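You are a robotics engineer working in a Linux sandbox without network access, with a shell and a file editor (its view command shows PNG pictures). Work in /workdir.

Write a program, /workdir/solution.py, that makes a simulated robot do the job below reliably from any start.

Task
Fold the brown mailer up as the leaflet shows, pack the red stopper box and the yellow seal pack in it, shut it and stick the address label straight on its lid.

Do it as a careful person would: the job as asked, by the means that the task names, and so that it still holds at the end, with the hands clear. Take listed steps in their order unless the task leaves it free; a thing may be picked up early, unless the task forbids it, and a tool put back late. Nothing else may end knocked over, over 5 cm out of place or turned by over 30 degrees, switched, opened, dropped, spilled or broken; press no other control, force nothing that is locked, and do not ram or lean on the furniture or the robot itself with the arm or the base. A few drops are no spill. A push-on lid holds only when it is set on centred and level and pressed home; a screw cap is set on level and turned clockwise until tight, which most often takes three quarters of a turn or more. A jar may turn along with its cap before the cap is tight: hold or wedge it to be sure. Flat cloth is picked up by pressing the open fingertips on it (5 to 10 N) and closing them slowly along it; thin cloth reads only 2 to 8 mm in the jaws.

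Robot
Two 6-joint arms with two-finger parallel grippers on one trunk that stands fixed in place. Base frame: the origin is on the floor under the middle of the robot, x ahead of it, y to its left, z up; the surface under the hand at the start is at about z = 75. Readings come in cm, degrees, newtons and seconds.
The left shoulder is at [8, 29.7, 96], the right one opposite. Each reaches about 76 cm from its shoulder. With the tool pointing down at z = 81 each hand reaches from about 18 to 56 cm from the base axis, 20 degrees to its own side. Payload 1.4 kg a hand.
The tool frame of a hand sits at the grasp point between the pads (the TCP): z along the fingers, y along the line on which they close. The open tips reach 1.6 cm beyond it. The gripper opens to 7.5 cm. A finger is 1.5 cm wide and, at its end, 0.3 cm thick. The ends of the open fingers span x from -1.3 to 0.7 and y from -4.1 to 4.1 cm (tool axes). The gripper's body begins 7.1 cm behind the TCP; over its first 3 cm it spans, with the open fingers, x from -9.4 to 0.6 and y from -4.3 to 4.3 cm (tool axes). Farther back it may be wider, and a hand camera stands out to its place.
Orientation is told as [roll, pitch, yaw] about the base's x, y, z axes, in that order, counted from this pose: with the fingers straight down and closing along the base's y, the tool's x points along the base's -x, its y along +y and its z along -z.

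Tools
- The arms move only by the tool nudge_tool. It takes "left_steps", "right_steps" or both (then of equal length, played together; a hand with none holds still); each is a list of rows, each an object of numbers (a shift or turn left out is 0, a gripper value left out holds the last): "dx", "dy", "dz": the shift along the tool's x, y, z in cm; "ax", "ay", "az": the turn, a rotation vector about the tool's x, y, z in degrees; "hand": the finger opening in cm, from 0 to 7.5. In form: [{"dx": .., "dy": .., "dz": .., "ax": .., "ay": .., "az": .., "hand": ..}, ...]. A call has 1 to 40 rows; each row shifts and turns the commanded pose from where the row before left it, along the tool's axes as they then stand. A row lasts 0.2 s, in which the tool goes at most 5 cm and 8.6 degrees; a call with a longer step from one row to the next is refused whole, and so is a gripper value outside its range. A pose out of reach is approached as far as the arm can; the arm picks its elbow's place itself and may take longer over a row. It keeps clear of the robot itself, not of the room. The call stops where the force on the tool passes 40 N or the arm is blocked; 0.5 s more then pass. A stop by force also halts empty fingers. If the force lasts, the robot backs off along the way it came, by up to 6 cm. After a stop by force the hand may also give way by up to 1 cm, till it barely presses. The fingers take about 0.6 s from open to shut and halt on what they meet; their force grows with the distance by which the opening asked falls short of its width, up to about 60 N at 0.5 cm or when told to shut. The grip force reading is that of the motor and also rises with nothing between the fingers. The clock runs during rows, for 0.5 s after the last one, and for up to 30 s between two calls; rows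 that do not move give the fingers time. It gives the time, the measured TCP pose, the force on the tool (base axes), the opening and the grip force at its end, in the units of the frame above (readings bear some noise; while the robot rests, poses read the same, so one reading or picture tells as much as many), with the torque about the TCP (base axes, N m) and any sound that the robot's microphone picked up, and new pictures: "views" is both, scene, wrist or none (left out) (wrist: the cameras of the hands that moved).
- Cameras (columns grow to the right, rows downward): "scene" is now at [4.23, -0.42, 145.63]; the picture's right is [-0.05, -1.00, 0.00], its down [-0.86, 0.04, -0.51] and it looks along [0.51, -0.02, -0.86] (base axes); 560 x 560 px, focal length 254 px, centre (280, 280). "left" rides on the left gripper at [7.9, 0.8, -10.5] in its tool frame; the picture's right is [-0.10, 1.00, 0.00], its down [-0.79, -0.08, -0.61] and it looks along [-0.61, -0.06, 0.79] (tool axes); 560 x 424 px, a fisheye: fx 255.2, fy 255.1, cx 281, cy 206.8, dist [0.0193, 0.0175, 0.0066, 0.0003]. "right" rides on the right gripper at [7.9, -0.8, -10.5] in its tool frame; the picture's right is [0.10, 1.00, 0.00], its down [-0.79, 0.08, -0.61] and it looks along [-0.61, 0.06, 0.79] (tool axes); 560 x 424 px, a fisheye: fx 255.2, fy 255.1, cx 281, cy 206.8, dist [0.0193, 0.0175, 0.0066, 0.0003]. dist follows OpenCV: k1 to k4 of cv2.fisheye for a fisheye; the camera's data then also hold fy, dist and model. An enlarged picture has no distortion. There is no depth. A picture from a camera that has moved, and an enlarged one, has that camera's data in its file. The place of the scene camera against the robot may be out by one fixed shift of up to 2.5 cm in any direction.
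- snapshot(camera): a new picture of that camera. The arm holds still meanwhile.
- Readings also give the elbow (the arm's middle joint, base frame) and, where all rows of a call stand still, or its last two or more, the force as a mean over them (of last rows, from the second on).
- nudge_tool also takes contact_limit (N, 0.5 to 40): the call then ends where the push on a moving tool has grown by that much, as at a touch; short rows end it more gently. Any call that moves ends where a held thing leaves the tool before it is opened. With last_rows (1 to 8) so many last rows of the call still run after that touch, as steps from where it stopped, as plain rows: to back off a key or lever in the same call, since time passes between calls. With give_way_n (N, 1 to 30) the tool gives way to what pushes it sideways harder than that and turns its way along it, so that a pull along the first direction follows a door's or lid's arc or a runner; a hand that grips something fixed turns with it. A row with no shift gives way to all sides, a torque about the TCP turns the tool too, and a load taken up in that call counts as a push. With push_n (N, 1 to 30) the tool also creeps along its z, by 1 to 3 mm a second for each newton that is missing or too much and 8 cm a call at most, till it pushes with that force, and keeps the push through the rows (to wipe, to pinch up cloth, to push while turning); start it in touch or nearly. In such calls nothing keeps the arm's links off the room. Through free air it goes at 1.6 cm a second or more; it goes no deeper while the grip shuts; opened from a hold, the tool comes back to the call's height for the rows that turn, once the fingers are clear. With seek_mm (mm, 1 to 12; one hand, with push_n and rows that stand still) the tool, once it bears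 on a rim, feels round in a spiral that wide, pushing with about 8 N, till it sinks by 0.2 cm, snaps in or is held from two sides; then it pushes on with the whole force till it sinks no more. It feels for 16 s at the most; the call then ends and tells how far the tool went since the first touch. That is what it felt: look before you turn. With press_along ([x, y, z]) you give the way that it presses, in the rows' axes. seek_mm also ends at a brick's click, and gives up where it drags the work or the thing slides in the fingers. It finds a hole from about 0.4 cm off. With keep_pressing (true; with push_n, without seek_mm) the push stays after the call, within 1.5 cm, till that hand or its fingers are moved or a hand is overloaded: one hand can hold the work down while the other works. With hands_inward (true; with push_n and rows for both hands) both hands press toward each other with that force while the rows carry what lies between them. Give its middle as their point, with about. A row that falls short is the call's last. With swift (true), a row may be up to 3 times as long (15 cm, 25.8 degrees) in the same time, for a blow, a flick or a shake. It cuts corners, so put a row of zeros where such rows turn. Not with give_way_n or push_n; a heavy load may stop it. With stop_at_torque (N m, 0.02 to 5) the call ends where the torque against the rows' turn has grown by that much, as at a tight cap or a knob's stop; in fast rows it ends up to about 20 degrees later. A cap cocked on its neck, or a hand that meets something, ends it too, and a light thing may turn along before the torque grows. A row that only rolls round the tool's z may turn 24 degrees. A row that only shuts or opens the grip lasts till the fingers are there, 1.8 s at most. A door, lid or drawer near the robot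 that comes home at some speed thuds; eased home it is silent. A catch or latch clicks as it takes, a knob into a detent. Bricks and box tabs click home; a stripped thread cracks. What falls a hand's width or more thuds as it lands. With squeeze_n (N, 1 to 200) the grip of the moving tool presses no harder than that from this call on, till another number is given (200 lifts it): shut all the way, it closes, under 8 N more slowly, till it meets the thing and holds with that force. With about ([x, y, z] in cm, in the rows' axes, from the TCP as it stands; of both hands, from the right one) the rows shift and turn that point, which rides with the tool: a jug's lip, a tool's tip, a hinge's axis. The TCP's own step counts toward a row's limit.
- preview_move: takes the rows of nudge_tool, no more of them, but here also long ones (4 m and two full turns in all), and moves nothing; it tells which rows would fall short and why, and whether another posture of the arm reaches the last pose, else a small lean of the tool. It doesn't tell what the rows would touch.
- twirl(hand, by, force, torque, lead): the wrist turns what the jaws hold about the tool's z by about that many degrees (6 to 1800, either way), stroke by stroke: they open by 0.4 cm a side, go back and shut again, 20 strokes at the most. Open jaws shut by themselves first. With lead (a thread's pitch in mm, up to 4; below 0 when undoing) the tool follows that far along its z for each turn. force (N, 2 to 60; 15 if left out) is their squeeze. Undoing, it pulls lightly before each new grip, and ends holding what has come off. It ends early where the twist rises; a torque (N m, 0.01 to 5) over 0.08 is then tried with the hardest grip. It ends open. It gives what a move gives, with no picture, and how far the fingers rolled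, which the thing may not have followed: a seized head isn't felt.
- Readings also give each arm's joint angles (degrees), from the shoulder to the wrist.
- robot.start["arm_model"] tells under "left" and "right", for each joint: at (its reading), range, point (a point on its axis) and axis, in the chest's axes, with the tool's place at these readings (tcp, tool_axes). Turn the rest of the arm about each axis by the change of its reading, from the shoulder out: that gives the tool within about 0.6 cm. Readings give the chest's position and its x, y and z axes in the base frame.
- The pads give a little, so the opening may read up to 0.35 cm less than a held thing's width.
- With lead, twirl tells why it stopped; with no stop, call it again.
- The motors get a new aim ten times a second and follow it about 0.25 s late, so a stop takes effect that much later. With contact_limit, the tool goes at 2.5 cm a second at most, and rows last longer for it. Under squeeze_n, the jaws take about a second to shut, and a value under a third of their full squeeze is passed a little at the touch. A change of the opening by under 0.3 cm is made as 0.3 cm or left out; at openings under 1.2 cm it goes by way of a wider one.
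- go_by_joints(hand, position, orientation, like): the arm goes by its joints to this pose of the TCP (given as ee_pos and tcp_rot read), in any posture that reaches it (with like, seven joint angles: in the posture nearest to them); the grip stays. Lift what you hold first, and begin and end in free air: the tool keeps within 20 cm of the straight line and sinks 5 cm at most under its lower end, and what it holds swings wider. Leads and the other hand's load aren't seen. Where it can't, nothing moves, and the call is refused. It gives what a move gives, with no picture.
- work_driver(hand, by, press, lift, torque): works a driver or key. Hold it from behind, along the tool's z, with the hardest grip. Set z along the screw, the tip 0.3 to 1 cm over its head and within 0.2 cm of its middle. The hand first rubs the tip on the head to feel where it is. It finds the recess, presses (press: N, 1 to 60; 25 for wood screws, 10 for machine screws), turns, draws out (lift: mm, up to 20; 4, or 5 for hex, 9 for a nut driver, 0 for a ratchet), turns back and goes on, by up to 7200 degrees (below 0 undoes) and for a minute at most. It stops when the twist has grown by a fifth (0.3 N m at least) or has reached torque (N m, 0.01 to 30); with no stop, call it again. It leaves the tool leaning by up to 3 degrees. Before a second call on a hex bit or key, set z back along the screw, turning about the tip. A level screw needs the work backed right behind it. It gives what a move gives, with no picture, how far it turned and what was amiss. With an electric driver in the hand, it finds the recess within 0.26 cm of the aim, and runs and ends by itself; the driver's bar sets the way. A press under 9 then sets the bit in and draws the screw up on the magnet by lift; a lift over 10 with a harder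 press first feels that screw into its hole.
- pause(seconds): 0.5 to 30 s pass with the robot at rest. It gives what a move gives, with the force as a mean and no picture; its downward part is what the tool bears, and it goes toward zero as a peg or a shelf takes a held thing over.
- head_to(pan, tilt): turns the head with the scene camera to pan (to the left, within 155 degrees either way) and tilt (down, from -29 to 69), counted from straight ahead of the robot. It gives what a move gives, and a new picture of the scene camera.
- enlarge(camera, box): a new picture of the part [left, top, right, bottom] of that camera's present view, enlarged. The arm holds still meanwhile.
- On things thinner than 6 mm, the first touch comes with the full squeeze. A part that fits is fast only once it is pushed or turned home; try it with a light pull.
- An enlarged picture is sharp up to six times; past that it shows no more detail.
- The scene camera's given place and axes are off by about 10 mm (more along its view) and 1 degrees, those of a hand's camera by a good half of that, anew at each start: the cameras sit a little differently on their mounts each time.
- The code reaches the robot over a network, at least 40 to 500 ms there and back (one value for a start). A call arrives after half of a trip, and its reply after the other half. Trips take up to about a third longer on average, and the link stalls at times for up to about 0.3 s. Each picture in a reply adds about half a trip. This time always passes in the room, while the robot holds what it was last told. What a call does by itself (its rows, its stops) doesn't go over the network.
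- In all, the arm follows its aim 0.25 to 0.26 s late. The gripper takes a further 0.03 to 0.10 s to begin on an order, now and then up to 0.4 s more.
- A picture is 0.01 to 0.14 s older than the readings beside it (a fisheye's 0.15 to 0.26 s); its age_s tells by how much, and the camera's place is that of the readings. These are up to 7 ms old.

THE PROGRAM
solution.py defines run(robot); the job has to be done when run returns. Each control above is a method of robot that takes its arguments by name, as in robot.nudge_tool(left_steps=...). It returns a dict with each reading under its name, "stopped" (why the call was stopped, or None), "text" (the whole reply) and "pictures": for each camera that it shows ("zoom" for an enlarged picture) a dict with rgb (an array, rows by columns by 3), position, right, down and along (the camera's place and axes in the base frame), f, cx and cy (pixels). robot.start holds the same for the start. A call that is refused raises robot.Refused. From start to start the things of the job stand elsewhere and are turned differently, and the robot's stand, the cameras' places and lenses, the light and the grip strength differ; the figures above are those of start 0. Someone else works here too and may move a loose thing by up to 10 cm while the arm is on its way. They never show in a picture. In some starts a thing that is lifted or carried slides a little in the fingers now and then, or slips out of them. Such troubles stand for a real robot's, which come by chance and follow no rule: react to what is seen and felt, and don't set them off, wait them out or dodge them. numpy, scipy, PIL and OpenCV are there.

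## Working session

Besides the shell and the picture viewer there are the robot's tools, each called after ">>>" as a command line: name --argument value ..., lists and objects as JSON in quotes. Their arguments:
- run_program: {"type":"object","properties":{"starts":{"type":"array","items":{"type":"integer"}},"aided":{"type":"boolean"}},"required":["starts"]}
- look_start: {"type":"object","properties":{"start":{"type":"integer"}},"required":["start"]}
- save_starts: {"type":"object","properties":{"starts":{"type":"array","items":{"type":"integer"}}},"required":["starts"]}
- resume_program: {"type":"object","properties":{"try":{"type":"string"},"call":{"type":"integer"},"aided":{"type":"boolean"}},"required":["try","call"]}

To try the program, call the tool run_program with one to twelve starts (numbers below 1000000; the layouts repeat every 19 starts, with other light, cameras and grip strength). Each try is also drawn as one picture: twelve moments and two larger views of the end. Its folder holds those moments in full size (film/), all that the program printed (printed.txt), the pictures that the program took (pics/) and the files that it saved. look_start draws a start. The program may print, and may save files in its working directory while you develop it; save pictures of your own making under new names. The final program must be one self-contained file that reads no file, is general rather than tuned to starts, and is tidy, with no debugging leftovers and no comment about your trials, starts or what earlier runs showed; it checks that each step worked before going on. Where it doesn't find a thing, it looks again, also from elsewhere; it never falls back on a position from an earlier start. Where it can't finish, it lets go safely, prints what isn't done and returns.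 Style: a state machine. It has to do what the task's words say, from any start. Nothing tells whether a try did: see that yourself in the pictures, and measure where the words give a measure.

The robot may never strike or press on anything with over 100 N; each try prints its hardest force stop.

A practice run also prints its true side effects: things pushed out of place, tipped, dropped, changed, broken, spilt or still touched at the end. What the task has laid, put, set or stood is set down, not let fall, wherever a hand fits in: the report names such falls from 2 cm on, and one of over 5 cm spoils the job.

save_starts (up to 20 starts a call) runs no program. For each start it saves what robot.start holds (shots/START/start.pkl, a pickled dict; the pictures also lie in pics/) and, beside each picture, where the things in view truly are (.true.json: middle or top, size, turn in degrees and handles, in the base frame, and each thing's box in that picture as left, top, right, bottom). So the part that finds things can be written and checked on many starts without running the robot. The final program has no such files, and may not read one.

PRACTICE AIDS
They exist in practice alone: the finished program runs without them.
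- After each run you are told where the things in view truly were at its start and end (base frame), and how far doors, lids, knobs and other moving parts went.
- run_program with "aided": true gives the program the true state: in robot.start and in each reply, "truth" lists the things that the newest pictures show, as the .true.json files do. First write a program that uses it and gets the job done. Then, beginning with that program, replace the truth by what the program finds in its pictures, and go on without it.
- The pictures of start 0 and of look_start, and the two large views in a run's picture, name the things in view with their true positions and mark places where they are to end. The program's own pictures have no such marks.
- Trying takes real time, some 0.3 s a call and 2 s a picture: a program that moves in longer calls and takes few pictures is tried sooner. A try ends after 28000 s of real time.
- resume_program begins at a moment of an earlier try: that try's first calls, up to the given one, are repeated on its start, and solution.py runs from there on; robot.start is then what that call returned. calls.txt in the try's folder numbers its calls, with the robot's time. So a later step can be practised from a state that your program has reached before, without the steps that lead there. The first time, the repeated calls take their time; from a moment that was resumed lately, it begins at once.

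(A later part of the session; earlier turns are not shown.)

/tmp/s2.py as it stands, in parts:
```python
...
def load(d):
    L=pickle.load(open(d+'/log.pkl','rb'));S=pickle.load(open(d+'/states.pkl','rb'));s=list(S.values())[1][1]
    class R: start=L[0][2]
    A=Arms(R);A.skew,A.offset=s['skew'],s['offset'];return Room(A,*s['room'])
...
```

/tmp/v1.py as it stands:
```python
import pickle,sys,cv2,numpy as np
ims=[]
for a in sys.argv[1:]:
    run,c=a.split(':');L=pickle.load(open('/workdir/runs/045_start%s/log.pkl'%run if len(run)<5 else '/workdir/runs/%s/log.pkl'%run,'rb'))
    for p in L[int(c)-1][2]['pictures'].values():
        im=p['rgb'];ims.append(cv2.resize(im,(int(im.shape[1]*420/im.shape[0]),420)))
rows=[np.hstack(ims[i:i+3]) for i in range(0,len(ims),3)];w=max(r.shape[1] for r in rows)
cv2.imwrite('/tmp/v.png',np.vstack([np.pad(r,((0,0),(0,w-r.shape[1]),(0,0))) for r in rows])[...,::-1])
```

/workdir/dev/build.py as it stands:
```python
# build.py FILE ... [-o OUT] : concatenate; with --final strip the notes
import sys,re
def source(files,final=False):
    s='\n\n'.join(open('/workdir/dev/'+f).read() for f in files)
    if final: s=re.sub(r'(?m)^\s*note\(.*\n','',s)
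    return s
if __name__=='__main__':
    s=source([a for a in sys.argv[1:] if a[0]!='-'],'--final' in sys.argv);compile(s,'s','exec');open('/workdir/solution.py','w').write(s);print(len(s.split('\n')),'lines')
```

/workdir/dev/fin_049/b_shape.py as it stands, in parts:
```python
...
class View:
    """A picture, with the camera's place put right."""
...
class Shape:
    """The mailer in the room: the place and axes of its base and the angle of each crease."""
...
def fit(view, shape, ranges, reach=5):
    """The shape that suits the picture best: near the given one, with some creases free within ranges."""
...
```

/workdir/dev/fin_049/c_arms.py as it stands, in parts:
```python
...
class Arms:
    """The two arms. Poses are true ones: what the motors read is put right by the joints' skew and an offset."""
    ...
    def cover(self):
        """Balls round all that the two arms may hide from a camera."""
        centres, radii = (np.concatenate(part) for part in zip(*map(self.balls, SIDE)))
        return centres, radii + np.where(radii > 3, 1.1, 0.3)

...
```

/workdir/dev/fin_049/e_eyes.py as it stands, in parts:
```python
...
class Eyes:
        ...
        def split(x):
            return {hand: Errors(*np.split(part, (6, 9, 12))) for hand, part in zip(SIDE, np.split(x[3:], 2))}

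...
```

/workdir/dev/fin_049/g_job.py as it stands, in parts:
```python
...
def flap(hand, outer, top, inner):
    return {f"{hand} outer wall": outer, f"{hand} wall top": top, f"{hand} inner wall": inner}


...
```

```bash
cd /workdir/dev; sed -n '175,260p' fin/c_arms.py; awk '/^def ear_hold/{f=1} /^def front_wall_needs|^def nose_up|^def wall_scoop/{f=0} f' fin/f_moves.py | head -70; awk '/^def pushing/{f=1} f&&/^$/{exit} f' fin/*.py; cd /workdir/runs/049_start1152; sed -n '/^133 /,/^175 /p' log.txt | cut -c1-170
```

```text
    def withdraw(self, hand, *way, speed=3.0):
        """Take a hand away from its work, as far along the way as it can go."""
        with contextlib.suppress(OutOfReach):
            self.move({hand: way}, speed)

    def grip(self, hand, opening, squeeze=200):
        """Move the fingers only."""
        self.play({hand: [opened(self.told[hand], opening)]}, 1, 1, {"squeeze_n": squeeze})

    def anchor(self, hand):
        """After a stop, give the arm its pose anew in the base frame, so that it is known again."""
        if hand in self.unsure:
            pose = self.told[hand]
            rpy = Rotation.from_matrix(pose.R @ DOWN).as_euler("xyz", degrees=True)
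            self.call("go_by_joints", hand=hand, position=pose.p.tolist(), orientation=rpy.tolist(),
                      like=list(self.now[hand + "_joint angles"]))
            note("anchored", hand, self.reading(hand).p - pose.p)
            self.unsure.discard(hand)

    def settle(self, hand, p, rounds=3):
        """Make up for the soft joints until the TCP stands at p. Gives by how much the aim lies off p."""
        for _ in range(rounds):
            error = p - self.pose(hand).p
            size = np.linalg.norm(error)
            if size < 0.25:
                break
            self.go(hand, shifted(self.aim(hand), 0.9 * error * min(1, 3 / size)), speed=0.6)
        return self.aim(hand).p - p

    def way_to(self, hand, pose, points, want=3.0):
        """Poses that lead through free air to pose, clear of the points and of the other arm."""
        (start, _), (goal, room) = self.joints(hand, self.aim(hand)), self.joints(hand, pose)
        if room < -6:
            raise Trouble(f"the {hand} hand cannot reach its place")
        opening = max(self.opening(hand) if pose.opening is None else pose.opening, 0)
        route, way = Obstacles(self, hand, points).route(start, goal, opening, want), []
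        for a, b in zip(route, route[1:]):
            for count in itertools.count(max(1, int(np.abs(b - a).max() / 6))):
                leg = [Pose(*chain(hand, q)[2:], pose.opening) for q in np.linspace(a, b, count + 1)]
                if all((apart(m, n) < (2.95, 6.8)).all() for m, n in zip(leg, leg[1:])):
                    break
            way += [self.as_true(hand, step) for step in leg[1:]]
        return way[:-1] + [pose]
def ear_hold(side, lean):
    return hold_down(side, (EAR, 5.5), (0, 15, lean), 15)


def ear_lift(side, lean, drag=5.0):
    """The outer fingertip comes along the table against a back ear's edge and drags it up."""
    def finger(w, z, out=7, force=None):
        return side.tip((EAR, w, z), (0, out, lean), 7.5, 1, force)

    rising = [finger(*arc(5.6, a) + (9.48, 0.3), 7 - 0.6 * a, (0, *arc(-drag, a, -1))) for a in range(7, 43, 7)]
    return [(3, [finger(16.4, 9), finger(16.4, 1.3)]),
            (0.5, [finger(16.4, 0, force=(0, 0, -3)), finger(15.1, 0, force=(0, -drag, -3))]),
            (0.6, rising),
            (3, [finger(15.2, 5, -15), finger(17, 6), side.tip((EAR, 17.3, 4), (0, 35, lean))])]


def ear_fold(side, lean):
    """The shut fingertips go under a lifted back ear and lay it over flat, so that it springs back upright."""
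    def tip(w, z, out=35, force=None):
        return side.tip((EAR, w, z), (0, out, lean), force=force)

    over = [tip(*arc(4.2, a, 0.3) + (9.48, 0.12), 35 - max(0, a - 110) / 2, (0, *arc(0, a, -1.5)))
            for a in range(20, 171, 15)]
    return [(3, [tip(17.3, 4), tip(16.6, 1.2)]),
            (1, [tip(16, 0.3), tip(13.7, 0.4), *over, *[tip(5.5, 0.8, 5, (0, 0, -3))] * 3]),
            (1.5, [tip(6, 3, 5), tip(9, 5, 10), tip(11, 9, 10)])]


def ear_grip(side, lean=25, wall=0):
    """The hand round an upright back ear, with the back wall at that angle."""
    u, z = arc(4.2, wall, -4.0)
    return Pose(side.at(6.15 + u, 9.48, z + 0.12), side.tool(0, 0, lean), 0)


def wall_grip(side):
    """The hand round a finished side wall."""
    return side.tip((0, 9.5, 3), (0, 0, 32))


def from_above(pose):
    return [opened(shifted(pose, 6 * EZ), 4), opened(pose, 4)]


def pushing(hand, pose, force, point):
    """The pose to ask for, so that the soft arm stands at pose and pushes with force at point."""
    points, dirs = chain(hand, joints_for(hand, pose.p, pose.R)[0])[:2]
    return bent(hand, pose, np.degrees(np.cross(dirs, (point - points) / 100) @ force / STIFFNESS))
133    . l t289 tip [47.5,-0.1,84.2] F [-5.8,2.9,-0.8] o 0.00
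134   T bwall -1
134   look 0.80 [37.4,2.9,-46.7]
135    . l t291 tip [47.6,-0.3,77.1] F [-3.9,2.1,0.9] o 0.00
136    . l t295 tip [47.6,-0.0,75.4] F [3.3,-0.9,16.8] o 0.00
137   T bwall 0
137   look 0.79 [37.4,3.0,-46.7]
138    . r t301 tip [34.3,-12.5,76.8] F [0.3,0.0,0.9] o 7.49
139    . r t305 tip [35.2,-11.5,75.4] F [-4.9,-3.1,1.4] o 7.49
140    . r t308 tip [35.9,-11.0,77.7] F [-3.3,-3.1,2.0] o 7.49
141   !! right hand out of reach, approached as far as the arm can row 15 (row 15: the arm would meet the robot's body; short by 0.7 cm and 3.0 degrees)
141    . r t312 tip [31.4,-15.3,77.3] F [0.6,1.2,-0.3] o 0.00
142    . r t313 tip [31.4,-15.3,77.3] F [0.4,-0.4,0.1] o 0.00
143   T Rbear 11
143   look 0.80 [37.4,3.0,-46.7] right back ear 12
144   !! right hand out of reach, approached as far as the arm can row 1 (row 1: the arm would meet the robot's body; short by 0.6 cm and 3.0 degrees)
144    . r t315 tip [31.4,-15.3,77.3] F [0.4,1.1,0.4] o 0.00
145    . r t316 tip [31.8,-14.9,74.2] F [0.7,0.8,1.3] o 0.00
146   !! stopped stopped in row 4 (right hand): the force on the tool passed its limit at 40 N (the readings are from after the stop); the commanded pose is now the measu
146    . r t318 tip [32.5,-14.3,74.6] F [0.2,-0.1,-0.1] o 0.00
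146 TROUBLE stopped in row 4 (right hand): the force on the tool passed its limit at 40 N (the readings are from after the stop); the commanded pose is now the measured o
147    . r t319 tip [32.4,-14.3,74.5] F [-0.1,-0.4,0.0] o 0.00
148    . l t320 tip [47.5,-0.2,75.8] F [-2.6,1.5,-0.4] o 0.00
149   !! right hand out of reach, approached as far as the arm can row 2 (row 2: the arm would meet the robot's body; short by 0.8 cm and 0.0 degrees)
149    . r t321 tip [31.7,-14.7,74.4] F [-0.6,0.6,-0.7] o 0.00
150   !! right hand out of reach, approached as far as the arm can row 2 (row 2: the arm would meet the robot's body; short by 0.7 cm and 0.0 degrees)
150    . r t322 tip [31.7,-14.7,74.4] F [0.4,-0.2,-1.0] o 0.00
151    . l t325 tip [47.5,1.5,83.6] F [0.4,-0.7,0.7] o 0.00
152    . r t331 tip [22.5,-38.9,98.4] F [0.8,0.8,-0.7] o 0.00
153 anchored right [0.1,0.0,-0.1]
154    . l t337 tip [22.0,40.1,98.4] F [2.1,0.2,1.3] o 0.00
155 anchored left [-0.1,-0.0,-0.1]
155 == fold_back_ears 6 t 338.30
156   T M [37.9,3.1,75.1] -47.0 0; Rbear 12
156   look 0.77 [37.6,3.1,-46.7] left back ear 6 right back ear 12
157 item yellow seal pack [54.2,29.3,30.0] 1.80 0.90
158 item red stopper box [66.5,27.6,17.5] 2.80 0.89
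159    . l t347 tip [47.7,0.2,84.5] F [4.3,-2.7,1.0] o 0.00
160   look 0.80 [37.5,3.1,-46.6]
161    . l t349 tip [47.9,-0.1,77.0] F [0.5,0.6,0.9] o 0.00
162    . l t353 tip [47.8,0.1,75.4] F [0.6,0.3,14.3] o 0.00
163   T M [37.9,3.1,75.2] -47.0 0
163   look 0.80 [37.5,3.1,-46.6]
164    . r t359 tip [31.4,-14.9,75.3] F [0.0,-0.8,0.8] o 0.00
165    . r t366 tip [32.3,-14.1,75.4] F [-6.4,-8.3,6.0] o 0.00
166    . r t368 tip [35.7,-11.2,83.7] F [1.0,0.5,-0.8] o 0.00
167    . l t371 tip [47.5,0.1,83.9] F [-4.7,3.2,-0.3] o 0.00
167 == fold_back_ears 7 t 370.80
168    . l t376 tip [22.2,40.2,98.3] F [1.3,0.8,1.5] o 0.00
169    . r t381 tip [22.4,-39.3,98.7] F [0.2,0.7,-0.2] o 0.00
170   T M [37.9,3.1,75.1] -47.0 0; Rbear 34
170   look 0.74 [37.6,3.1,-46.7] left back ear 6 right back ear 34
171 item yellow seal pack [54.2,29.3,30.0] 1.80 0.90
172 item red stopper box [66.5,27.6,17.5] 2.80 0.89
173    . l t390 tip [47.8,0.0,84.6] F [-5.8,3.6,-1.8] o 0.00
174   look 0.78 [37.6,3.1,-46.6]
175    . l t392 tip [47.8,-0.1,77.1] F [-0.2,-0.2,0.3] o 0.00
```

```bash
cd /workdir/dev; python /tmp/v1.py 049_start1152:137 049_start1152:143 049_start1152:163 049_start1152:170 049_start1152:120 049_start1152:1; cd /workdir/runs/049_start1152; sed -n '/^175 /,/^200 /p' log.txt | cut -c1-150; cd /workdir/dev; awk '/^class Room/{f=1} f' fin/d_plan.py | head -75
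```

```text
175    . l t392 tip [47.8,-0.1,77.1] F [-0.2,-0.2,0.3] o 0.00
176    . l t396 tip [47.7,0.0,75.4] F [0.5,0.3,14.4] o 0.00
177   T M [37.9,3.1,75.2] -47.0 0
177   look 0.77 [37.6,3.1,-46.6]
178    . r t402 tip [31.5,-15.0,75.4] F [0.6,0.1,0.1] o 0.00
179    . r t408 tip [39.6,-7.6,75.8] F [1.1,-0.1,2.3] o 0.00
180    . r t411 tip [35.5,-11.2,83.7] F [2.8,2.9,0.7] o 0.00
181    . l t413 tip [47.8,0.0,84.4] F [4.2,-2.8,0.3] o 0.00
181 == fold_back_ears 8 t 413.20
182    . l t419 tip [22.0,40.4,98.4] F [1.7,0.8,1.4] o 0.00
183    . r t423 tip [22.2,-39.3,98.5] F [-0.2,0.6,-1.9] o 0.00
184   T M [37.9,3.1,75.1] -47.0 0; Rbear 92
184   look 0.76 [37.6,3.2,-46.8] left back ear 4 right back ear 92
185 item yellow seal pack [54.2,29.3,30.0] 1.80 0.90
186 item red stopper box [66.5,27.6,17.5] 2.80 0.89
187    . r t430 tip [38.1,-12.2,83.7] F [0.3,-0.4,1.0] o 3.99
188   T Rfear 0
188   look 0.75 [37.7,3.2,-46.8]
189    . r t432 tip [38.5,-11.9,78.0] F [0.4,-0.8,1.3] o 3.99
190    . r t433 tip [38.4,-12.0,78.0] F [-0.5,-0.7,1.4] o 0.23
191    . r t435 tip [42.6,-11.4,77.9] F [-1.4,-1.3,0.5] o 0.23
192    . r t438 tip [46.1,-8.4,77.8] F [-3.4,-1.0,0.9] o 0.23
193   T M [35.3,1.8,75.2] -1.0 0; Rbear 91
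193   look 0.77 [35.0,1.9,-0.9]
194    . r t440 tip [46.1,-8.3,77.9] F [-1.5,-1.1,0.2] o 0.23
195    . r t441 tip [46.1,-8.4,77.8] F [-0.3,-1.0,0.6] o 3.00
196    . r t442 tip [45.9,-8.4,85.5] F [-0.5,-0.2,-0.6] o 3.00
196 == fold_back_ears 9 t 442.30
197    . r t447 tip [22.4,-39.4,98.7] F [0.0,1.7,-0.3] o 0.00
198   look 0.79 [35.0,1.8,-0.9] left back ear 7 right back ear 91
199 item yellow seal pack [54.2,29.3,30.0] 1.80 0.90
200 item red stopper box [66.5,27.6,17.5] 2.80 0.89
class Room:
    """The table's outline, and points on the things that must stay where they are."""

    def __init__(self, arms, outline, fixed):
        self.arms, self.outline, self.fixed, self.tree = arms, np.float32(outline), fixed, cKDTree(fixed)

    def inside(self, p):
        """How far a point lies within the table's edge."""
        return cv2.pointPolygonTest(self.outline, (float(p[0]), float(p[1])), True)

    def clearance(self, centres, radii=0.0):
        return (self.tree.query(centres, distance_upper_bound=10)[0] - radii).min()

    def takes(self, card, place, margin=2.0):
        """Whether the mailer lies firmly on the table there, clear of the other things."""
        return self.inside(put(vec(3, 0, 0), place)) > 6 and self.clearance(put(card, place)) > margin

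    def admits(self, hand, pose, margin=1.0, spare=(4, -0.3)):
        return all(np.greater(self.arms.spare(hand, pose), spare)) and self.clearance(*pose_balls(hand, pose)) > margin

    def allows(self, needs, spare=(4, -0.3)):
        """Whether each hand can take its poses while the other one stands at the last of its own."""
        checks = [(hand, pose) for hand, poses, _ in needs for pose in poses]
        checks += [(OTHER[hand], pose) for hand, _, other in needs for pose in other]
        return (all(self.arms.joints(hand, pose)[1] > spare[0] for hand, pose in checks)
                and all(self.admits(hand, pose, 1, spare) for hand, pose in checks)
                and all(gaps(pose_balls(hand, pose), pose_balls(OTHER[hand], other[-1])).min() > ARM_GAP
                        for hand, poses, other in needs if other for pose in poses))

    def choose(self, ways, needs, place):
        """The first of the ways to do a step whose needs are met at place; one with room to spare if there is any."""
        return next((way for spare in SPARES for way in ways if self.allows(needs(*way, place), spare)), None)

    def station(self, wish, card, needs, ways=((),)):
        """The place nearest the wish where the mailer has room and the needs of one of the ways are met."""
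        nearest = STATIONS[np.argsort(np.linalg.norm((STATIONS - wish) * (1, 1, 0.5), axis=1), kind="stable")]
        free = (place for place in nearest[:1200] if self.takes(card, place, 1.5))
        for spare, count, places in zip(SPARES, (250, 800, 1200), itertools.tee(free, len(SPARES))):
            for place in itertools.islice(places, count):
                if any(self.allows(needs(*way, place), spare) for way in ways):
                    return place
        raise Trouble("found no room to work on the mailer")

    def path(self, card, start, goal, hand, grip):
        """Places through which the hand, gripping the mailer at start, brings it to goal past the fixed things."""
        middle, best = (start + goal) / 2, (-np.inf, None)
        for shift in sorted(itertools.product(range(-8, 9, 2), range(-8, 9, 2), (0,)), key=np.linalg.norm):
            via = middle + shift
            in_reach = self.admits(hand, carried(grip, start, via))
            room = self.clearance(sweep(card, [start, via, goal])) if in_reach else -1
            best = max(best, (room, [via, goal]), key=lambda choice: choice[0])
            if room > min(1.4, self.clearance(put(card, start)) - 0.1):
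                break
        return best[1]


FLAT = card_points({})[::3]
LOW_CORNER = vec(0.6, 0, 1.6)
NOTCHES = {"wing": (13.75, 11.2, 0.3, 0.95), "back": (6.9, 15.6, 0.7, 0.7),
           "front": (-6.9, 15.6, -0.7, 0.7), "tuck": (25.3, 8.7, 0.57, 0.82)}
FACING = (("back", "front"), ("tuck", "front"), ("wing", "front"), ("wing", "wing"))
PEG_PAIRS = list(dict.fromkeys(((a, s), (b, -s)) for pair in FACING for a, b in (pair, pair[::-1]) for s in (1, -1)))
Ease = namedtuple("Ease", "upright things arms")  # the cosine of a hand's lean, its room to things and to the other arm
EASES = (Ease(0.85, 1.5, 4), Ease(0.72, 1.5, 2.5), Ease(0.64, 0.3, 1.5))


def peg_spot(peg, place, out=0.0):
    """Where a fingertip stands in a notch of the flat blank's outline, or that far out of it."""
    (u, v, du, dv), s = NOTCHES[peg[0]], peg[1]
    return put(vec(u + du * out, s * (v + dv * out), 0), place)


def peg_pose(hand, spot):
    """The shut hand with its tip on spot, leaning away from its shoulder no more than its reach needs."""
    away = spot - vec(6, 30 * SIDE[hand], spot[2])
```

View /tmp/v.png

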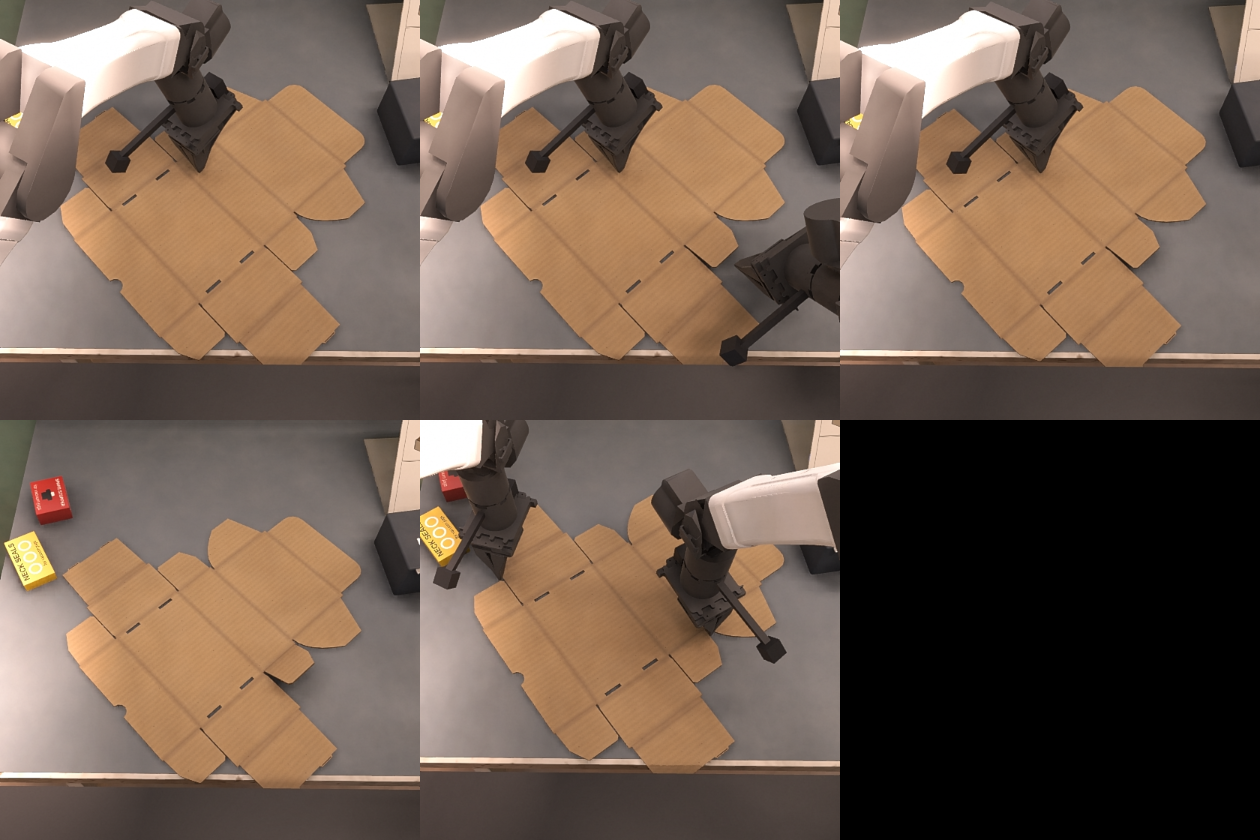

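```bash
cd /workdir/dev; cat /tmp/l0.py | head -40; cat fin/z_run.py | head -90; awk '/^def fit/{f=1} f' fin/b_shape.py | head -60; awk '/^class Side/{f=1} /^class Room/{f=0} f' fin/d_plan.py | head -50; grep -rh -i 'hardest\|force stop' /workdir/runs/049_start1152/*.txt | head -3
```

```text
import glob,re,sys
exec(open('/workdir/dev/rp.py').read().split("if __name__")[0])
D=[]
for d in sorted(glob.glob('/workdir/runs/04[5-9]_start*')+glob.glob('/workdir/runs/05*_start*')):
    T=open(d+'/log.txt').read().split('\n')
    if not any('== shut_lid' in l for l in T): continue
    L=pickle.load(open(d+'/log.pkl','rb'));S=pickle.load(open(d+'/states.pkl','rb'));s=next(v[1] for v in S.values() if v[0]=='shut_lid')
    class R: start=L[0][2]
    A=Arms(R);A.skew,A.offset=s['skew'],s['offset'];on=False
    for l in T:
        if ' == ' in l: on='shut_lid' in l
        m=re.match(r'(\d+)   look ([\d.]+) (\[.*?\])(.*)',l)
        if not(on and m): continue
        r=L[int(m[1])-1][2];A.now.update(r);tr={t['name'].replace('brown mailer','').strip():t for t in r.get('truth',[])}
        tr={n:t['now'] for n,t in tr.items() if 'now' in t}
        if 'lid' not in tr or 'tuck flap' not in tr: continue
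        D.append(dict(id=d[-3:]+':'+m[1],pic=r['pictures']['zoom'],fix=s['fix'],tint=s['tint'],cover=A.cover(),place=vec(*eval(m[3])),truth=tr,said=dict(re.findall(r' ([a-z ]+) (-?\d+)',m[4])),angles=s['shape'][2]))
pickle.dump(D,open('/tmp/lid.pkl','wb'));print(len(D))
_CFG = dict(stop=None, troubles=4, resume=None, until=1500)
#CFG
class _Halt(Exception): pass
_STATES, _note, _JOB = {}, note, []
def _snap(j):
    a, e = j.arms, j.eyes
    return dict(shape=j.shape and (j.shape.origin, j.shape.M, dict(j.shape.angles)), room=j.room and (j.room.outline, j.room.fixed), zone=j.zone,
                items={n: tuple(i) for n, i in j.items.items()}, stations=dict(j.stations), moved=set(j.moved), latched=set(j.latched), label=j.label and tuple(j.label),
                skew=dict(a.skew), offset=dict(a.offset), told={h: tuple(p) for h, p in a.told.items()}, unsure=set(a.unsure), fix=e.fix, tint=e.tint, gaze=e.gaze, hc={h: (tuple(x), t) for h, (x, t) in e.hand_cameras.items()},
                now={k: v for k, v in a.now.items() if k not in ('pictures', 'truth', 'text')})
def _restore(j, d):
    a, e = j.arms, j.eyes
    j.shape = Shape(*d['shape']); j.room = Room(a, *d['room']); j.zone = d['zone']; j.items = {n: Item(*i) for n, i in d['items'].items()}
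    j.stations, j.moved, j.latched = d['stations'], d['moved'], d['latched']; j.label = d['label'] and Held(*d['label']); a.skew, a.offset, a.unsure = d['skew'], d['offset'], d['unsure']
    a.told = {h: Pose(*p) for h, p in d['told'].items()}; e.fix, e.tint, e.gaze = d['fix'], d['tint'], d['gaze']; a.now.update(d['now']); e.hand_cameras = {h: (Errors(*x), t) for h, (x, t) in d['hc'].items()}
def note(*a):
    _note(*a)
    if a[0] == '==':
        _STATES[len(_LOG)] = a[1], _snap(_JOB[0]); _pickle.dump(_STATES, open('states.pkl', 'wb'))
        if a[1] == _CFG['stop'] or a[4] > _CFG['until']: raise _Halt
    if a[0] == 'TROUBLE':
        _CFG['troubles'] -= 1
        if _CFG['troubles'] <= 0: raise _Halt
def run(robot):
    robot = Logged(robot); keep = None
    if _CFG['resume']:
        name, keep = _pickle.load(open('/workdir/runs/%s/states.pkl' % _CFG['resume'][0], 'rb'))[_CFG['resume'][1]]
        robot.start = {**keep['now'], **robot.start}; robot.last = dict(robot.start)
    job = Job(robot); _JOB.append(job)
    if keep:
        _restore(job, keep); job.eyes.wide()
        def survey(): return getattr(job, name)
        job.survey = survey
    try: job.run()
    except _Halt: pass
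    finally: save_log()
_note2 = note
def note(*a):
    _note2(*a)
    if a[:3] == ('==', 'pack', 1) and _CFG.get('peek'):
        for n in SIZES:
            r = _JOB[0].peek(n); _note('PEEK', n, r and r.place, _JOB[0].items[n].place)
if _CFG['stop'] == 'ear':
    def _halt(*a): raise _Halt
    Job.fold_back_ear = _halt

if _CFG.get('hooks'):
    _HOOK = {}
    _plan = Job.plan
    def _p(s):
        _plan(s); x = s.place
        for k, spots in dict(tuck=((41, 3, -19), (36, 0, -20), (37, -10, 8)), left=((43, 5, -7),), right=((42, -7, 11),)).items():
            if any(near(x, p, (1.5, 1.5, 3)) for p in spots): _HOOK[k] = 1
        _note('HOOK', _HOOK)
    Job.plan = _p
    _work = Job.work
    def _w(s, hand, strokes):
        f = __import__('sys')._getframe(1)
        if f.f_code.co_name == 'tuck_in' and _HOOK.pop('tuck', 0): raise Trouble('test: before home')
        _work(s, hand, strokes)
        if f.f_code.co_name == 'roll_side' and len(strokes[0][1]) == 7 and _HOOK.pop(hand, 0): raise Trouble('test: after roll')
    Job.work = _w
def fit(view, shape, ranges, reach=5):
    """The shape that suits the picture best: near the given one, with some creases free within ranges."""
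    steady = {name: 1.5 for name, angle in shape.angles.items() if abs(angle) > 8}
    on_table = (1.5, 1.5, 0, 0, 0, 4)
    unsure = {**steady, **{name: (high - low) / 4 for name, (low, high) in ranges.items()}}
    starts = (shape, locate(view, shape, reach, range(-3 * reach, 3 * reach + 1, 3))[1])
    results = []
    for guess in starts:
        if results and np.linalg.norm(guess.origin - results[0].origin) < 0.5:
            break
        placed = refine(view, guess, on_table, unsure)
        guess = Shape(placed.origin, placed.M, shape.angles)
        for name, (low, high) in list(ranges.items()) * min(2, len(ranges)):
            trials = [guess.bent({name: angle}) for angle in np.arange(low, high + 1, 2.5)]
            guess = max(trials, key=lambda s: agreement(view, s) - abs(s.angles[name] - shape.angles.get(name, 0)) / 20)
        results.append(refine(view, guess, on_table, {**steady, **dict.fromkeys(ranges, 4)}, (0.25, 0.15, 0.1)))
    return max(results, key=lambda result: agreement(view, result))
class Side:
    """The mailer's axes as one hand sees them: u toward the lid, w toward that hand's side, and z up."""

    def __init__(self, hand, origin, M):
        self.hand, self.sign, self.origin, self.M = hand, SIDE[hand], origin, M

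    @classmethod
    def of(cls, hand, place):
        return cls(hand, vec(place[0], place[1], TABLE), turn(EZ, place[2]))

    def along(self, u, w, z):
        return self.M @ vec(u, self.sign * w, z)

    def at(self, u, w, z):
        return self.origin + self.along(u, w, z)

    def local(self, p):
        return (p - self.origin) @ self.M * vec(1, self.sign, 1)

    def tool(self, yaw=0, out=0, back=0, swing=0):
        """Tool axes: turned by yaw, with the hand leaning out to its side and back toward the robot."""
        s = self.sign
        return self.M @ turn(EX, -s * out) @ turn(EY, -back) @ turn(EX, -s * swing) @ turn(EZ, -s * yaw) @ DOWN

    def finger(self, which, opening):
        """A fingertip in tool axes: -1 is the inner or near finger, 1 the outer or far one, 0 the middle."""
        return TIP + vec(0, self.sign * which * opening / 2, 0)

    def tip(self, spot, lean, opening=0, finger=0, force=None):
        """The pose that has a fingertip at spot and, if a force is given, pushes there with it."""
        point, R = self.at(*spot), self.tool(*lean)
        pose = Pose(point - R @ self.finger(finger, opening), R, opening)
        return pose if force is None else pushing(self.hand, pose, self.along(*force), point)


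def put(points, place):
    """Points given in the mailer's axes, in the room."""
    return points @ turn(EZ, place[2]).T + vec(place[0], place[1], TABLE)


def carried(pose, start, goal):
    """The pose of a hand that holds the mailer, once that has gone from one place to another."""
    return shifted(swung(pose, vec(*start[:2], 0), turn(EZ, goal[2] - start[2])), vec(*(goal - start)[:2], 0))


def between(start, goal):
    count = max(np.linalg.norm((goal - start)[:2]) / 2.5, abs(goal[2] - start[2]) / 6)
    return np.linspace(start, goal, int(count) + 2)
```

```bash
cd /workdir/dev; cat /tmp/l1.py | head -20; cat > /tmp/e0.py <<'E'
import glob,re,sys,time
exec(open('/workdir/dev/rp.py').read().split("if __name__")[0])
D=[]
for d in sorted(glob.glob('/workdir/runs/04[79]_start*')):
    T=open(d+'/log.txt').read().split('\n')
    if not any('== roll_right_side' in l for l in T): continue
    L=pickle.load(open(d+'/log.pkl','rb'));S=pickle.load(open(d+'/states.pkl','rb'))
    class R: start=L[0][2]
    for c,(name,s) in S.items():
        if not name.startswith('roll_'): continue
        hand=name.split('_')[1]
        if hand in s['latched']: continue
        A=Arms(R);A.skew,A.offset=s['skew'],s['offset']
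        m=next(m for m in (re.match(r'(\d+)   look ([\d.]+) (\[.*?\])(.*)',l) for l in T) if m and int(m[1])>c)
        r=L[int(m[1])-1][2];A.now.update(r);tr={t['name'].replace('brown mailer','').strip():t for t in r.get('truth',[])}
        tr={n:t['now'] for n,t in tr.items() if 'now' in t}
        D.append(dict(id=d[-4:]+':'+m[1],hand=hand,pic=r['pictures']['zoom'],fix=s['fix'],tint=s['tint'],cover=A.cover(),shape=s['shape'],truth=tr))
pickle.dump(D,open('/tmp/ear.pkl','wb'));print(len(D))
E
python /tmp/e0.py
```

```text
import sys,collections
exec(open('/workdir/dev/rp.py').read().split("if __name__")[0])
D=pickle.load(open('/tmp/lid.pkl','rb'))
W=both('lid wing',90)
def cases():
  for d in D:
    t=d['truth'];s=d['said']
    if not 30<t['lid']<60: continue
    if t['tuck flap']<-5: yield 'B',d,{'lid':47,'tuck flap':-5},{'lid':(15,60)}
    elif t['tuck flap']<5: yield 'C',d,{'lid':44,'tuck flap':0},{'lid':(15,60)}
    elif t['tuck flap']<30: yield 'D',d,{'lid':45,'tuck flap':12},{'lid':(38,52),'tuck flap':(0,20)}
    else: yield 'E',d,{'lid':44,'tuck flap':50},{'lid':(25,62),'tuck flap':(0,60)}
def mk(d,prior):
    p=d['place'];return View(d['pic'],d['fix'],d['cover'],d['tint']),Shape(vec(*p[:2],TABLE),turn(EZ,p[2]),{**d['angles'],**W,**prior})
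def bench(full=False,kinds='BCDE'):
  S=collections.defaultdict(list)
  for k,d,prior,ranges in cases():
    if k not in kinds: continue
    v,sh=mk(d,prior)
    if full: ranges={"lid": (-10, 95), "tuck flap": (-15, 100)}Traceback (most recent call last):
  File "/tmp/e0.py", line 14, in <module>
    m=next(m for m in (re.match(r'(\d+)   look ([\d.]+) (\[.*?\])(.*)',l) for l in T) if m and int(m[1])>c)
StopIteration
```

```bash
cd /workdir/dev; sed -i 's/m=next(m for m in \(.*\) if m and int(m\[1\])>c)/m=next((m for m in \1 if m and int(m[1])>c),None)\n        if not m: continue/' /tmp/e0.py; python /tmp/e0.py; cat > /tmp/e1.py <<'E'
import sys,time
exec(open('/workdir/dev/rp.py').read().split("if __name__")[0])
D=pickle.load(open('/tmp/ear.pkl','rb'))
for d in D:
    h=d['hand'];v=View(d['pic'],d['fix'],d['cover'],d['tint']);sh=Shape(*d['shape']);t0=time.time()
    more={"back wall":(0,95)} if h=='left' else {}
    a=fit(v,sh,{**more,**flap(h,(0,92),(0,95),(-10,110))},3)
    a=Shape(a.origin,a.M,{**sh.angles,**{n:a.angles[n] for n in [*more,*flap(h,0,0,0)]}})
    e={h+' front ear':(50,100),h+' back ear':(50,100)}
    b=fit(v,a,e,3)
    print(d['id'],h,*[f"{b.angles[n]:.0f}/{d['truth'].get(n,-99):.0f}" for n in e],f'{time.time()-t0:.1f}s',end=' | ')
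E
python /tmp/e1.py
```

```text
56
t769:164 left 86/85 90/90 2.4s | t769:205 right 80/84 93/-99 2.1s | t950:148 left 87/85 90/90 2.4s | t950:192 right 77/83 94/-99 2.1s | t955:178 left 85/84 90/-99 2.4s | t955:219 right 85/84 90/89 1.9s | t956:314 left 86/85 89/89 2.3s | t956:366 right 83/84 95/-99 1.5s | t958:174 left 87/85 91/-99 1.9s | t958:215 right 80/83 93/91 1.6s | t962:268 left 83/83 89/90 1.8s | t962:307 right 88/86 97/-99 1.7s | t963:178 left 80/83 87/87 2.1s | t963:219 right 88/85 96/-99 1.5s | t964:175 left 81/84 90/-99 2.0s | t964:216 right 87/85 93/91 1.6s | t965:178 left 87/85 91/90 1.7s | t965:219 right 88/-99 96/-99 1.8s | t966:176 left 88/85 90/89 2.4s | t966:217 right 87/84 93/91 2.1s | t967:190 left 88/86 90/89 2.4s | t967:231 right 81/84 93/92 2.0s | 1141:163 left 88/86 90/90 2.4s | 1141:204 right 88/85 96/-99 2.1s | 1142:178 left 80/85 89/89 2.5s | 1142:220 right 87/85 92/-99 2.1s | 1143:210 left 85/85 89/89 1.9s | 1143:266 left 95/90 97/-99 2.1s | 1143:292 right 79/78 72/71 2.2s | 1143:335 right 86/-99 85/-99 2.1s | 1143:376 right 83/-99 84/-99 2.1s | 1143:419 right 88/-99 89/-99 2.1s | 1143:460 right 87/-99 86/-99 2.1s | 1143:503 right 88/-99 91/-99 2.0s | 1144:166 left 87/85 90/90 2.3s | 1144:200 left 85/87 89/89 2.5s | 1144:232 right 87/85 97/-99 1.9s | 1146:191 left 85/86 90/90 1.8s | 1146:234 right 93/85 93/-99 1.5s | 1147:177 left 83/85 90/-99 1.9s | 1147:218 right 87/85 91/91 1.6s | 1149:163 left 88/86 90/89 2.3s | 1149:204 right 87/84 96/-99 2.2s | 1149:247 right 95/-99 87/-99 2.2s | 1150:188 left 85/86 91/89 2.5s | 1150:229 right 86/84 93/92 2.0s | 1151:160 left 85/84 90/90 2.2s | 1151:201 right 80/83 93/-99 1.6s | 1152:299 left 86/84 90/90 1.9s | 1152:341 right 80/82 93/-99 1.7s | 1157:196 left 88/85 90/89 2.3s | 1157:237 right 87/84 95/91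 2.1s | 1158:193 left 87/86 91/90 2.3s | 1158:246 left 81/90 85/-99 4.2s | 1158:272 right 85/84 74/-99 2.0s | 1158:294 right 85/-99 92/-99 2.2s | 
```

```bash
cd /workdir/runs; sed -n '/^216   T/,/== roll_right_side 3/p' 049_start1149/log.txt | grep -v '^2[2-3][0-9]    \.' | cut -c1-130 | head -48; echo; sed -n '/^193   look/,/== roll_right_side 1/p' 049_start1158/log.txt | grep -v '    \. ' | cut -c1-130
```

```text
216   T M [42.9,7.2,75.4] 0.0 1; Rinner 4; Rwall  5; Router 9
216   look 0.72 [42.8,7.1,-0.2] right outer wall 12
217    . r t536 tip [42.7,0.5,80.2] F [-1.2,-3.5,1.9] o 5.38
218   T M [43.0,7.9,75.2] 0.0 0; Rwall  99; Rinner 12; Router 90; Rfear 90
218   look 0.63 [42.8,7.6,-0.1] right wall top 87 right inner wall 17
219    . r t540 tip [44.1,-0.0,76.3] F [-1.8,-2.9,3.8] o 4.51
221   T M [43.4,7.9,75.3] 1.0 1; Rinner 111; Rbear 90; Rwall  69
221   look 0.70 [43.2,7.5,0.1]
227   T M [43.3,7.8,75.2] 1.0 1; Rinner 108; Rwall  72
227   look 0.76 [43.1,7.5,0.7]
233   T M [43.4,7.8,75.3] 1.0 1; Rinner 107; Rwall  74
233   look 0.76 [43.2,7.4,0.6]
240    . r t587 tip [43.7,-2.8,77.4] F [-1.6,-1.7,-0.6] o 2.16
241    . r t589 tip [43.7,-2.9,84.2] F [1.4,-0.1,-0.8] o 2.96
242    . l t590 tip [42.9,16.3,78.6] F [0.6,-0.2,0.1] o 0.88
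243    . l t592 tip [42.8,16.4,78.6] F [0.1,0.2,-0.5] o 2.98
244    . l t593 tip [42.7,16.2,85.7] F [-0.1,0.2,-0.5] o 2.98
244 == roll_right_side 2 t 593.20
245    . l t597 tip [21.9,39.7,98.6] F [0.7,0.0,-1.0] o 0.00
246    . r t602 tip [22.4,-39.8,98.6] F [3.0,-1.2,2.0] o 0.00
247   T M [43.2,7.5,75.1] 1.0 0
247   look 0.78 [43.0,7.1,1.0] right outer wall 92 right wall top 85 right inner wall 100
248    . l t609 tip [42.8,16.1,84.8] F [0.2,0.5,0.5] o 4.00
249   T Rwall  78
249   look 0.77 [43.0,7.2,1.1]
250    . l t611 tip [42.9,16.0,78.7] F [1.0,-0.9,1.4] o 4.00
251    . l t614 tip [42.8,16.1,78.6] F [0.7,0.0,0.0] o 0.88
252   T M [43.2,7.2,75.2] 1.0 0; Rinner 101
252   look 0.78 [43.0,6.9,1.1]
253    . r t620 tip [42.7,1.6,86.9] F [-0.7,1.0,1.8] o 5.44
254    . r t622 tip [43.0,2.0,80.5] F [0.4,-0.1,0.7] o 5.44
255   !! heard click, click
255    . r t625 tip [45.2,2.6,78.4] F [-2.4,3.3,8.8] o 4.48
256    . r t627 tip [45.6,-0.6,77.5] F [0.9,4.4,0.7] o 0.00
257   T M [43.4,6.3,75.2] 1.0 0; Linner 97; Rinner 97; Rwall  82; bwall 89
257   look 0.75 [43.2,6.0,0.7]
258    . r t629 tip [45.6,-0.6,77.5] F [-1.3,4.2,0.8] o 0.00
259    . r t634 tip [45.6,-0.5,77.1] F [-1.3,6.0,10.9] o 0.00
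260    . r t635 tip [45.5,0.5,77.4] F [-1.8,8.3,11.4] o 2.11
261    . r t638 tip [44.4,-0.7,78.5] F [-1.2,2.8,0.5] o 2.16
262    . r t640 tip [43.4,-3.5,84.4] F [3.3,2.4,-0.5] o 2.96
263    . l t641 tip [42.8,15.2,78.7] F [-0.5,0.4,-1.2] o 0.88
264    . l t642 tip [42.8,15.2,78.7] F [0.2,0.4,-0.6] o 2.98
265    . l t644 tip [42.7,15.4,85.6] F [0.2,0.8,-1.1] o 2.98
265 == roll_right_side 3 t 644.20

193   look 0.76 [37.5,0.8,0.2] back wall 0 left outer wall 1 left wall top -0 left inner wall -0
194 item yellow seal pack [53.2,31.7,-37.5] 1.80 0.90
195 item red stopper box [66.3,33.7,3.4] 2.80 0.88
197   look 0.76 [37.5,0.8,0.2]
201   T M [37.6,0.8,75.1] 0.0 0; Lbear 91; bwall 37; fwall 88
201   look 0.67 [37.5,0.8,0.3] back wall 36
210   T M [40.5,0.9,75.2] 0.0 0; Rbear 88; bwall 88
210   look 0.72 [40.4,0.8,0.1] back wall 89
215   T M [41.1,0.9,75.4] -1.0 1; Linner 8; Router 1; Lwall  8; Louter 14
215   look 0.66 [41.1,0.5,-1.9] left outer wall 17
217   T M [41.2,-0.3,75.2] 0.0 0; Rbear 91; Linner 13; Lwall  100; Louter 90; Lfear 90; Router 0
217   look 0.73 [41.0,-0.4,-0.1] left wall top 92 left inner wall 17
220   T M [41.3,-0.5,75.2] 0.0 0; Linner 110; Rbear 92; Lbear 90; Lwall  70
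220   look 0.80 [41.2,-0.6,-0.0]
226   T Linner 108; Lwall  72; bwall 89
226   look 0.82 [41.2,-0.6,0.1]
232   T Linner 105; Lwall  75
232   look 0.82 [41.1,-0.6,0.2]
243 == roll_left_side 2 t 541.70
246   T M [41.3,-0.4,75.1] 0.0 0; Rfear 84; Lwall  80
246   look 0.78 [41.2,-0.5,0.1] back wall 85 left outer wall 90 left wall top 86 left inner wall 100
247 item yellow seal pack [53.2,31.7,-37.5] 1.80 0.90
248 item red stopper box [66.3,33.7,2.5] 2.80 0.88
250   T bwall 83
250   look 0.77 [41.2,-0.5,0.0]
255   T M [41.4,-0.4,75.2] -1.0 0; Rbear 89; bwall 85; Linner 100
255   look 0.80 [41.3,-0.6,-0.8] back wall 87
257   !! heard click, click
260   T M [41.9,0.6,75.1] -5.0 0; Rbear 84; Linner 99; Lwall  81
260   look 0.86 [41.8,0.4,-5.2]
268 == roll_left_side 3 t 595.80
271   T M [43.6,2.6,75.1] -16.0 0; Linner 98
271   look 0.73 [43.4,2.5,-16.1] back wall 88 left outer wall 90 left wall top 90 left inner wall 89
271 == roll_right_side 1 t 604.80
```

```bash
cd /workdir/dev; cat > /tmp/c1.py <<'E'
import glob,re,pickle,collections
out=collections.Counter()
for d in sorted(glob.glob('/workdir/runs/04[5679]_start*')+glob.glob('/workdir/runs/05*_start*')):
    T=open(d+'/log.txt').read().split('\n');L=pickle.load(open(d+'/log.pkl','rb'))
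    for i,l in enumerate(T):
        m=re.match(r'(\d+)   look [\d.]+ \[.*?\] (left|right) wall top',l)
        if not m: continue
        c0=int(m[1]);h=m[2];seq=[];ang=None;click=None
        for k in range(c0,min(len(L),c0+26)):
            name,args,r=L[k][:3]
            if name!='nudge_tool':
                tr={t['name'].replace('brown mailer','').strip():t.get('now') for t in r.get('truth',[])}
                seq.append('L%s'%(round(tr[h+' wall top']) if h+' wall top' in tr else '?'));continue
            rows=args.get(h+'_steps')
            if not rows: continue
            F=r[h+'_ft_force'][2]
            seq.append(('g' if 'squeeze_n' in args else 'm')+('%.0f'%F if F>6 else '')+('*' if 'click' in str(r.get('heard')) else ''))
            if '*' in seq[-1] or r[h+'_opening']>2 and k>c0+4: break
        s=' '.join(seq);key=re.sub(r'm\d+','P',s);key=re.sub(r'g\d+','g',key);key=re.sub(r'^(m |P )+','C ',key)
        out[re.sub(r'L(\d+|\?)','L',key)]+=1
        if s.count('L')>1 or '*' not in s: print(d[-13:],h,s)
for k,v in out.most_common(): print(v,k)
E
python /tmp/c1.py
```

```text
/045_start574 left m m m g m
/045_start584 left m m L70 g m18 m19 m g L76 g m20 m21*
/046_start762 left m m L71 g m17 m17 m g L74 g m20 m20 m g L78 g m24 m24*
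/046_start764 right m m m L70 g m18 m18 m g L76 g m21 m20*
/047_start962 right m m L69 g m16 m17 m g L72 g m20 m19*
049_start1143 left m m m L70 g m18 m16 m g L72 g m24 m20 m g L74 g m26 m24 m g g
049_start1143 right m m L64 g m17 m13 m g L64 g m17 m17 m g L64 g m19 m22 m g g
049_start1143 right m m L66 g m13 m15 m g L66 g m17 m18 m g L66 g m20 m21 m g g
049_start1143 right m m L68 g m14 m15 m g L68 g m18 m17 m g L68 g m22 m22 m g g
049_start1143 right m m L70 g m14 m14 m g L70 g m17 m15 m g L70 g m20 m22 m g g
049_start1143 right m m L71 g m13 m15 m g L71 g m16 m18 m g L71 g m21 m21 m g g
049_start1143 right m m L72 g m15 m14 m g L72 g m17 m19 m g L72 g m20 m21 m g g
049_start1149 right m m L69 g m16 m16 m g L72 g m18 m19 m g L74 g m22 m22 m g g
049_start1158 left m m L70 g m18 m18 m g L72 g m20 m18 m g L75 g m25 m24 m g g
73 C L g P*
9 C L g P P m g L g P P m g L g P P m g g
5 C L g P P*
3 C L g P P m g L g P P*
1 C g m
1 C L g P P m g L g P P m g L g P P*
```

```bash
cd /workdir/dev; diff <(awk '/^def side_scoop/{f=1} /^def packing_way/{f=0} f' fin_047/f_moves.py) <(awk '/^def side_scoop/{f=1} /^def packing_way/{f=0} f' fin/f_moves.py); cat > /tmp/c2.py <<'E'
import pickle,sys,numpy as np
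for run,h,a,b in (('049_start1143','left',237,250),('049_start1149','right',220,233),('049_start1158','left',219,232),('049_start1141','right',219,225),('049_start1144','right',247,253),('049_start1147','right',233,239)):
    L=pickle.load(open('/workdir/runs/%s/log.pkl'%run,'rb'));print(run)
    for k in range(a-1,b):
        n,args,r=L[k][:3]
        tr={t['name'].replace('brown mailer','').strip():t.get('now') for t in r.get('truth',[])}
        if n!='nudge_tool': print('  L',[round(tr[h+x],1) for x in (' outer wall',' wall top',' inner wall',' front ear',' back ear') if h+x in tr],[round(tr[x],1) for x in ('front wall','back wall') if x in tr]);continue
        if k<a+5: print('  ',k+1,'sq',args.get('squeeze_n'),'o',r[h+'_opening'],'gf',r[h+'_grasp_force'],'F',r[h+'_ft_force'],np.round(r[h+'_ee_pos'],1),r.get('heard'))
E
python /tmp/c2.py
```

```text
049_start1143
   237 sq None o 0.86 gf 40.5 F [0.6, -1.9, 2.2] [41.6  9.2 77.6] None
  L [90.0, 70.0, 110.1, 89.6, 89.6] [86.4]
   239 sq 5 o 0.85 gf 39.9 F [1.1, -0.9, 2.0] [41.6  9.2 77.6] None
   240 sq None o 0.86 gf 40.4 F [-5.8, 4.0, 18.4] [41.5  9.2 77.4] None
   241 sq None o 0.86 gf 40.2 F [-4.5, 2.3, 15.8] [41.5  9.2 77.4] None
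   242 sq None o 0.86 gf 40.2 F [-1.5, 1.7, 2.6] [41.6  9.1 77.6] None
  L [90.0, 72.1, 108.0, 89.6, 89.6] [86.4]
  L [90.1, 74.5, 105.7, 89.7, 89.7] [86.4]
049_start1149
   220 sq None o 0.85 gf 40.3 F [-0.6, 0.2, 1.3] [43.6 -2.  77.7] None
  L [90.0, 69.4, 110.6, 89.6, 89.6] [89.0]
   222 sq 5 o 0.85 gf 40.3 F [0.3, 0.8, 0.3] [43.6 -2.  77.8] None
   223 sq None o 0.85 gf 40.3 F [-1.1, 1.6, 16.5] [43.6 -2.1 77.5] None
   224 sq None o 0.85 gf 40.7 F [-0.2, 4.9, 15.5] [43.6 -2.1 77.5] None
   225 sq None o 0.85 gf 40.6 F [-0.9, 0.0, 0.1] [43.7 -2.  77.7] None
  L [90.0, 71.6, 108.5, 89.6, 89.6] [89.0]
  L [89.9, 73.6, 106.6, 89.6, 89.6] [89.0]
049_start1158
   219 sq None o 0.9 gf 15.1 F [0.0, -1.6, 2.1] [40.9  7.5 79.3] None
  L [90.0, 69.6, 110.4, 89.6, 89.6] [88.5]
   221 sq 5 o 0.86 gf 33.8 F [-1.1, 0.1, 2.3] [40.8  7.4 79.3] None
   222 sq None o 0.86 gf 34.0 F [-2.6, 0.4, 18.2] [40.6  7.2 78.8] None
   223 sq None o 0.86 gf 33.8 F [-2.2, 1.5, 18.1] [40.6  7.2 78.8] None
   224 sq None o 0.86 gf 33.8 F [-0.5, 2.3, 1.8] [40.8  7.2 79.2] None
  L [90.2, 72.3, 107.8, 89.8, 89.8] [88.7]
  L [90.1, 75.2, 105.0, 89.6, 89.6] [88.7]
049_start1141
   219 sq None o 4.56 gf 2.2 F [-0.5, -0.8, 2.3] [43.2  0.  78. ] None
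   220 sq None o 0.89 gf 16.8 F [1.2, -0.2, 2.0] [43.7 -1.8 78.4] None
  L [89.9, 71.9, 108.3, 89.6, 89.6] [87.6]
   222 sq 5 o 0.91 gf 9.0 F [0.0, 1.1, 1.4] [43.7 -1.8 78.4] None
   223 sq None o 0.94 gf 6.0 F [-3.5, -0.4, 17.2] [43.6 -1.9 77.9] click, click
   224 sq 200 o 2.23 gf 0.1 F [-2.5, 0.6, 13.1] [43.7 -1.3 77.9] None
049_start1144
   247 sq None o 4.45 gf 3.3 F [-2.1, -2.2, 5.2] [43.2  0.7 78.8] None
   248 sq None o 3.5 gf 1.6 F [-0.2, 0.2, 0.5] [43.3  0.2 78.9] None
   249 sq None o 0.85 gf 60.1 F [0.3, 0.8, 1.9] [43.9 -1.2 79.1] None
  L [90.0, 72.6, 107.6, 89.6, 89.6] [87.9]
   251 sq 5 o 0.92 gf 6.2 F [-2.4, -0.9, 3.9] [43.9 -1.2 79.1] None
   252 sq None o 0.92 gf 7.5 F [-5.0, -1.8, 17.4] [43.7 -1.1 78.6] click, click
049_start1147
   233 sq None o 4.52 gf 1.9 F [-1.2, -0.3, 2.9] [43.4 -1.5 77.8] None
   234 sq None o 0.83 gf 58.2 F [3.9, 4.2, -0.6] [44.1 -3.7 77.9] None
  L [89.9, 72.3, 107.8, 89.6, 89.6] [87.9]
   236 sq 5 o 0.92 gf 6.8 F [-1.2, -0.9, 1.6] [44.1 -3.7 77.8] None
   237 sq None o 0.94 gf 6.7 F [-2.6, 0.5, 15.4] [44.  -3.8 77.4] click, click
   238 sq 200 o 2.21 gf 0.0 F [-1.9, 1.4, 13.1] [44.1 -3.4 77.4] None
```

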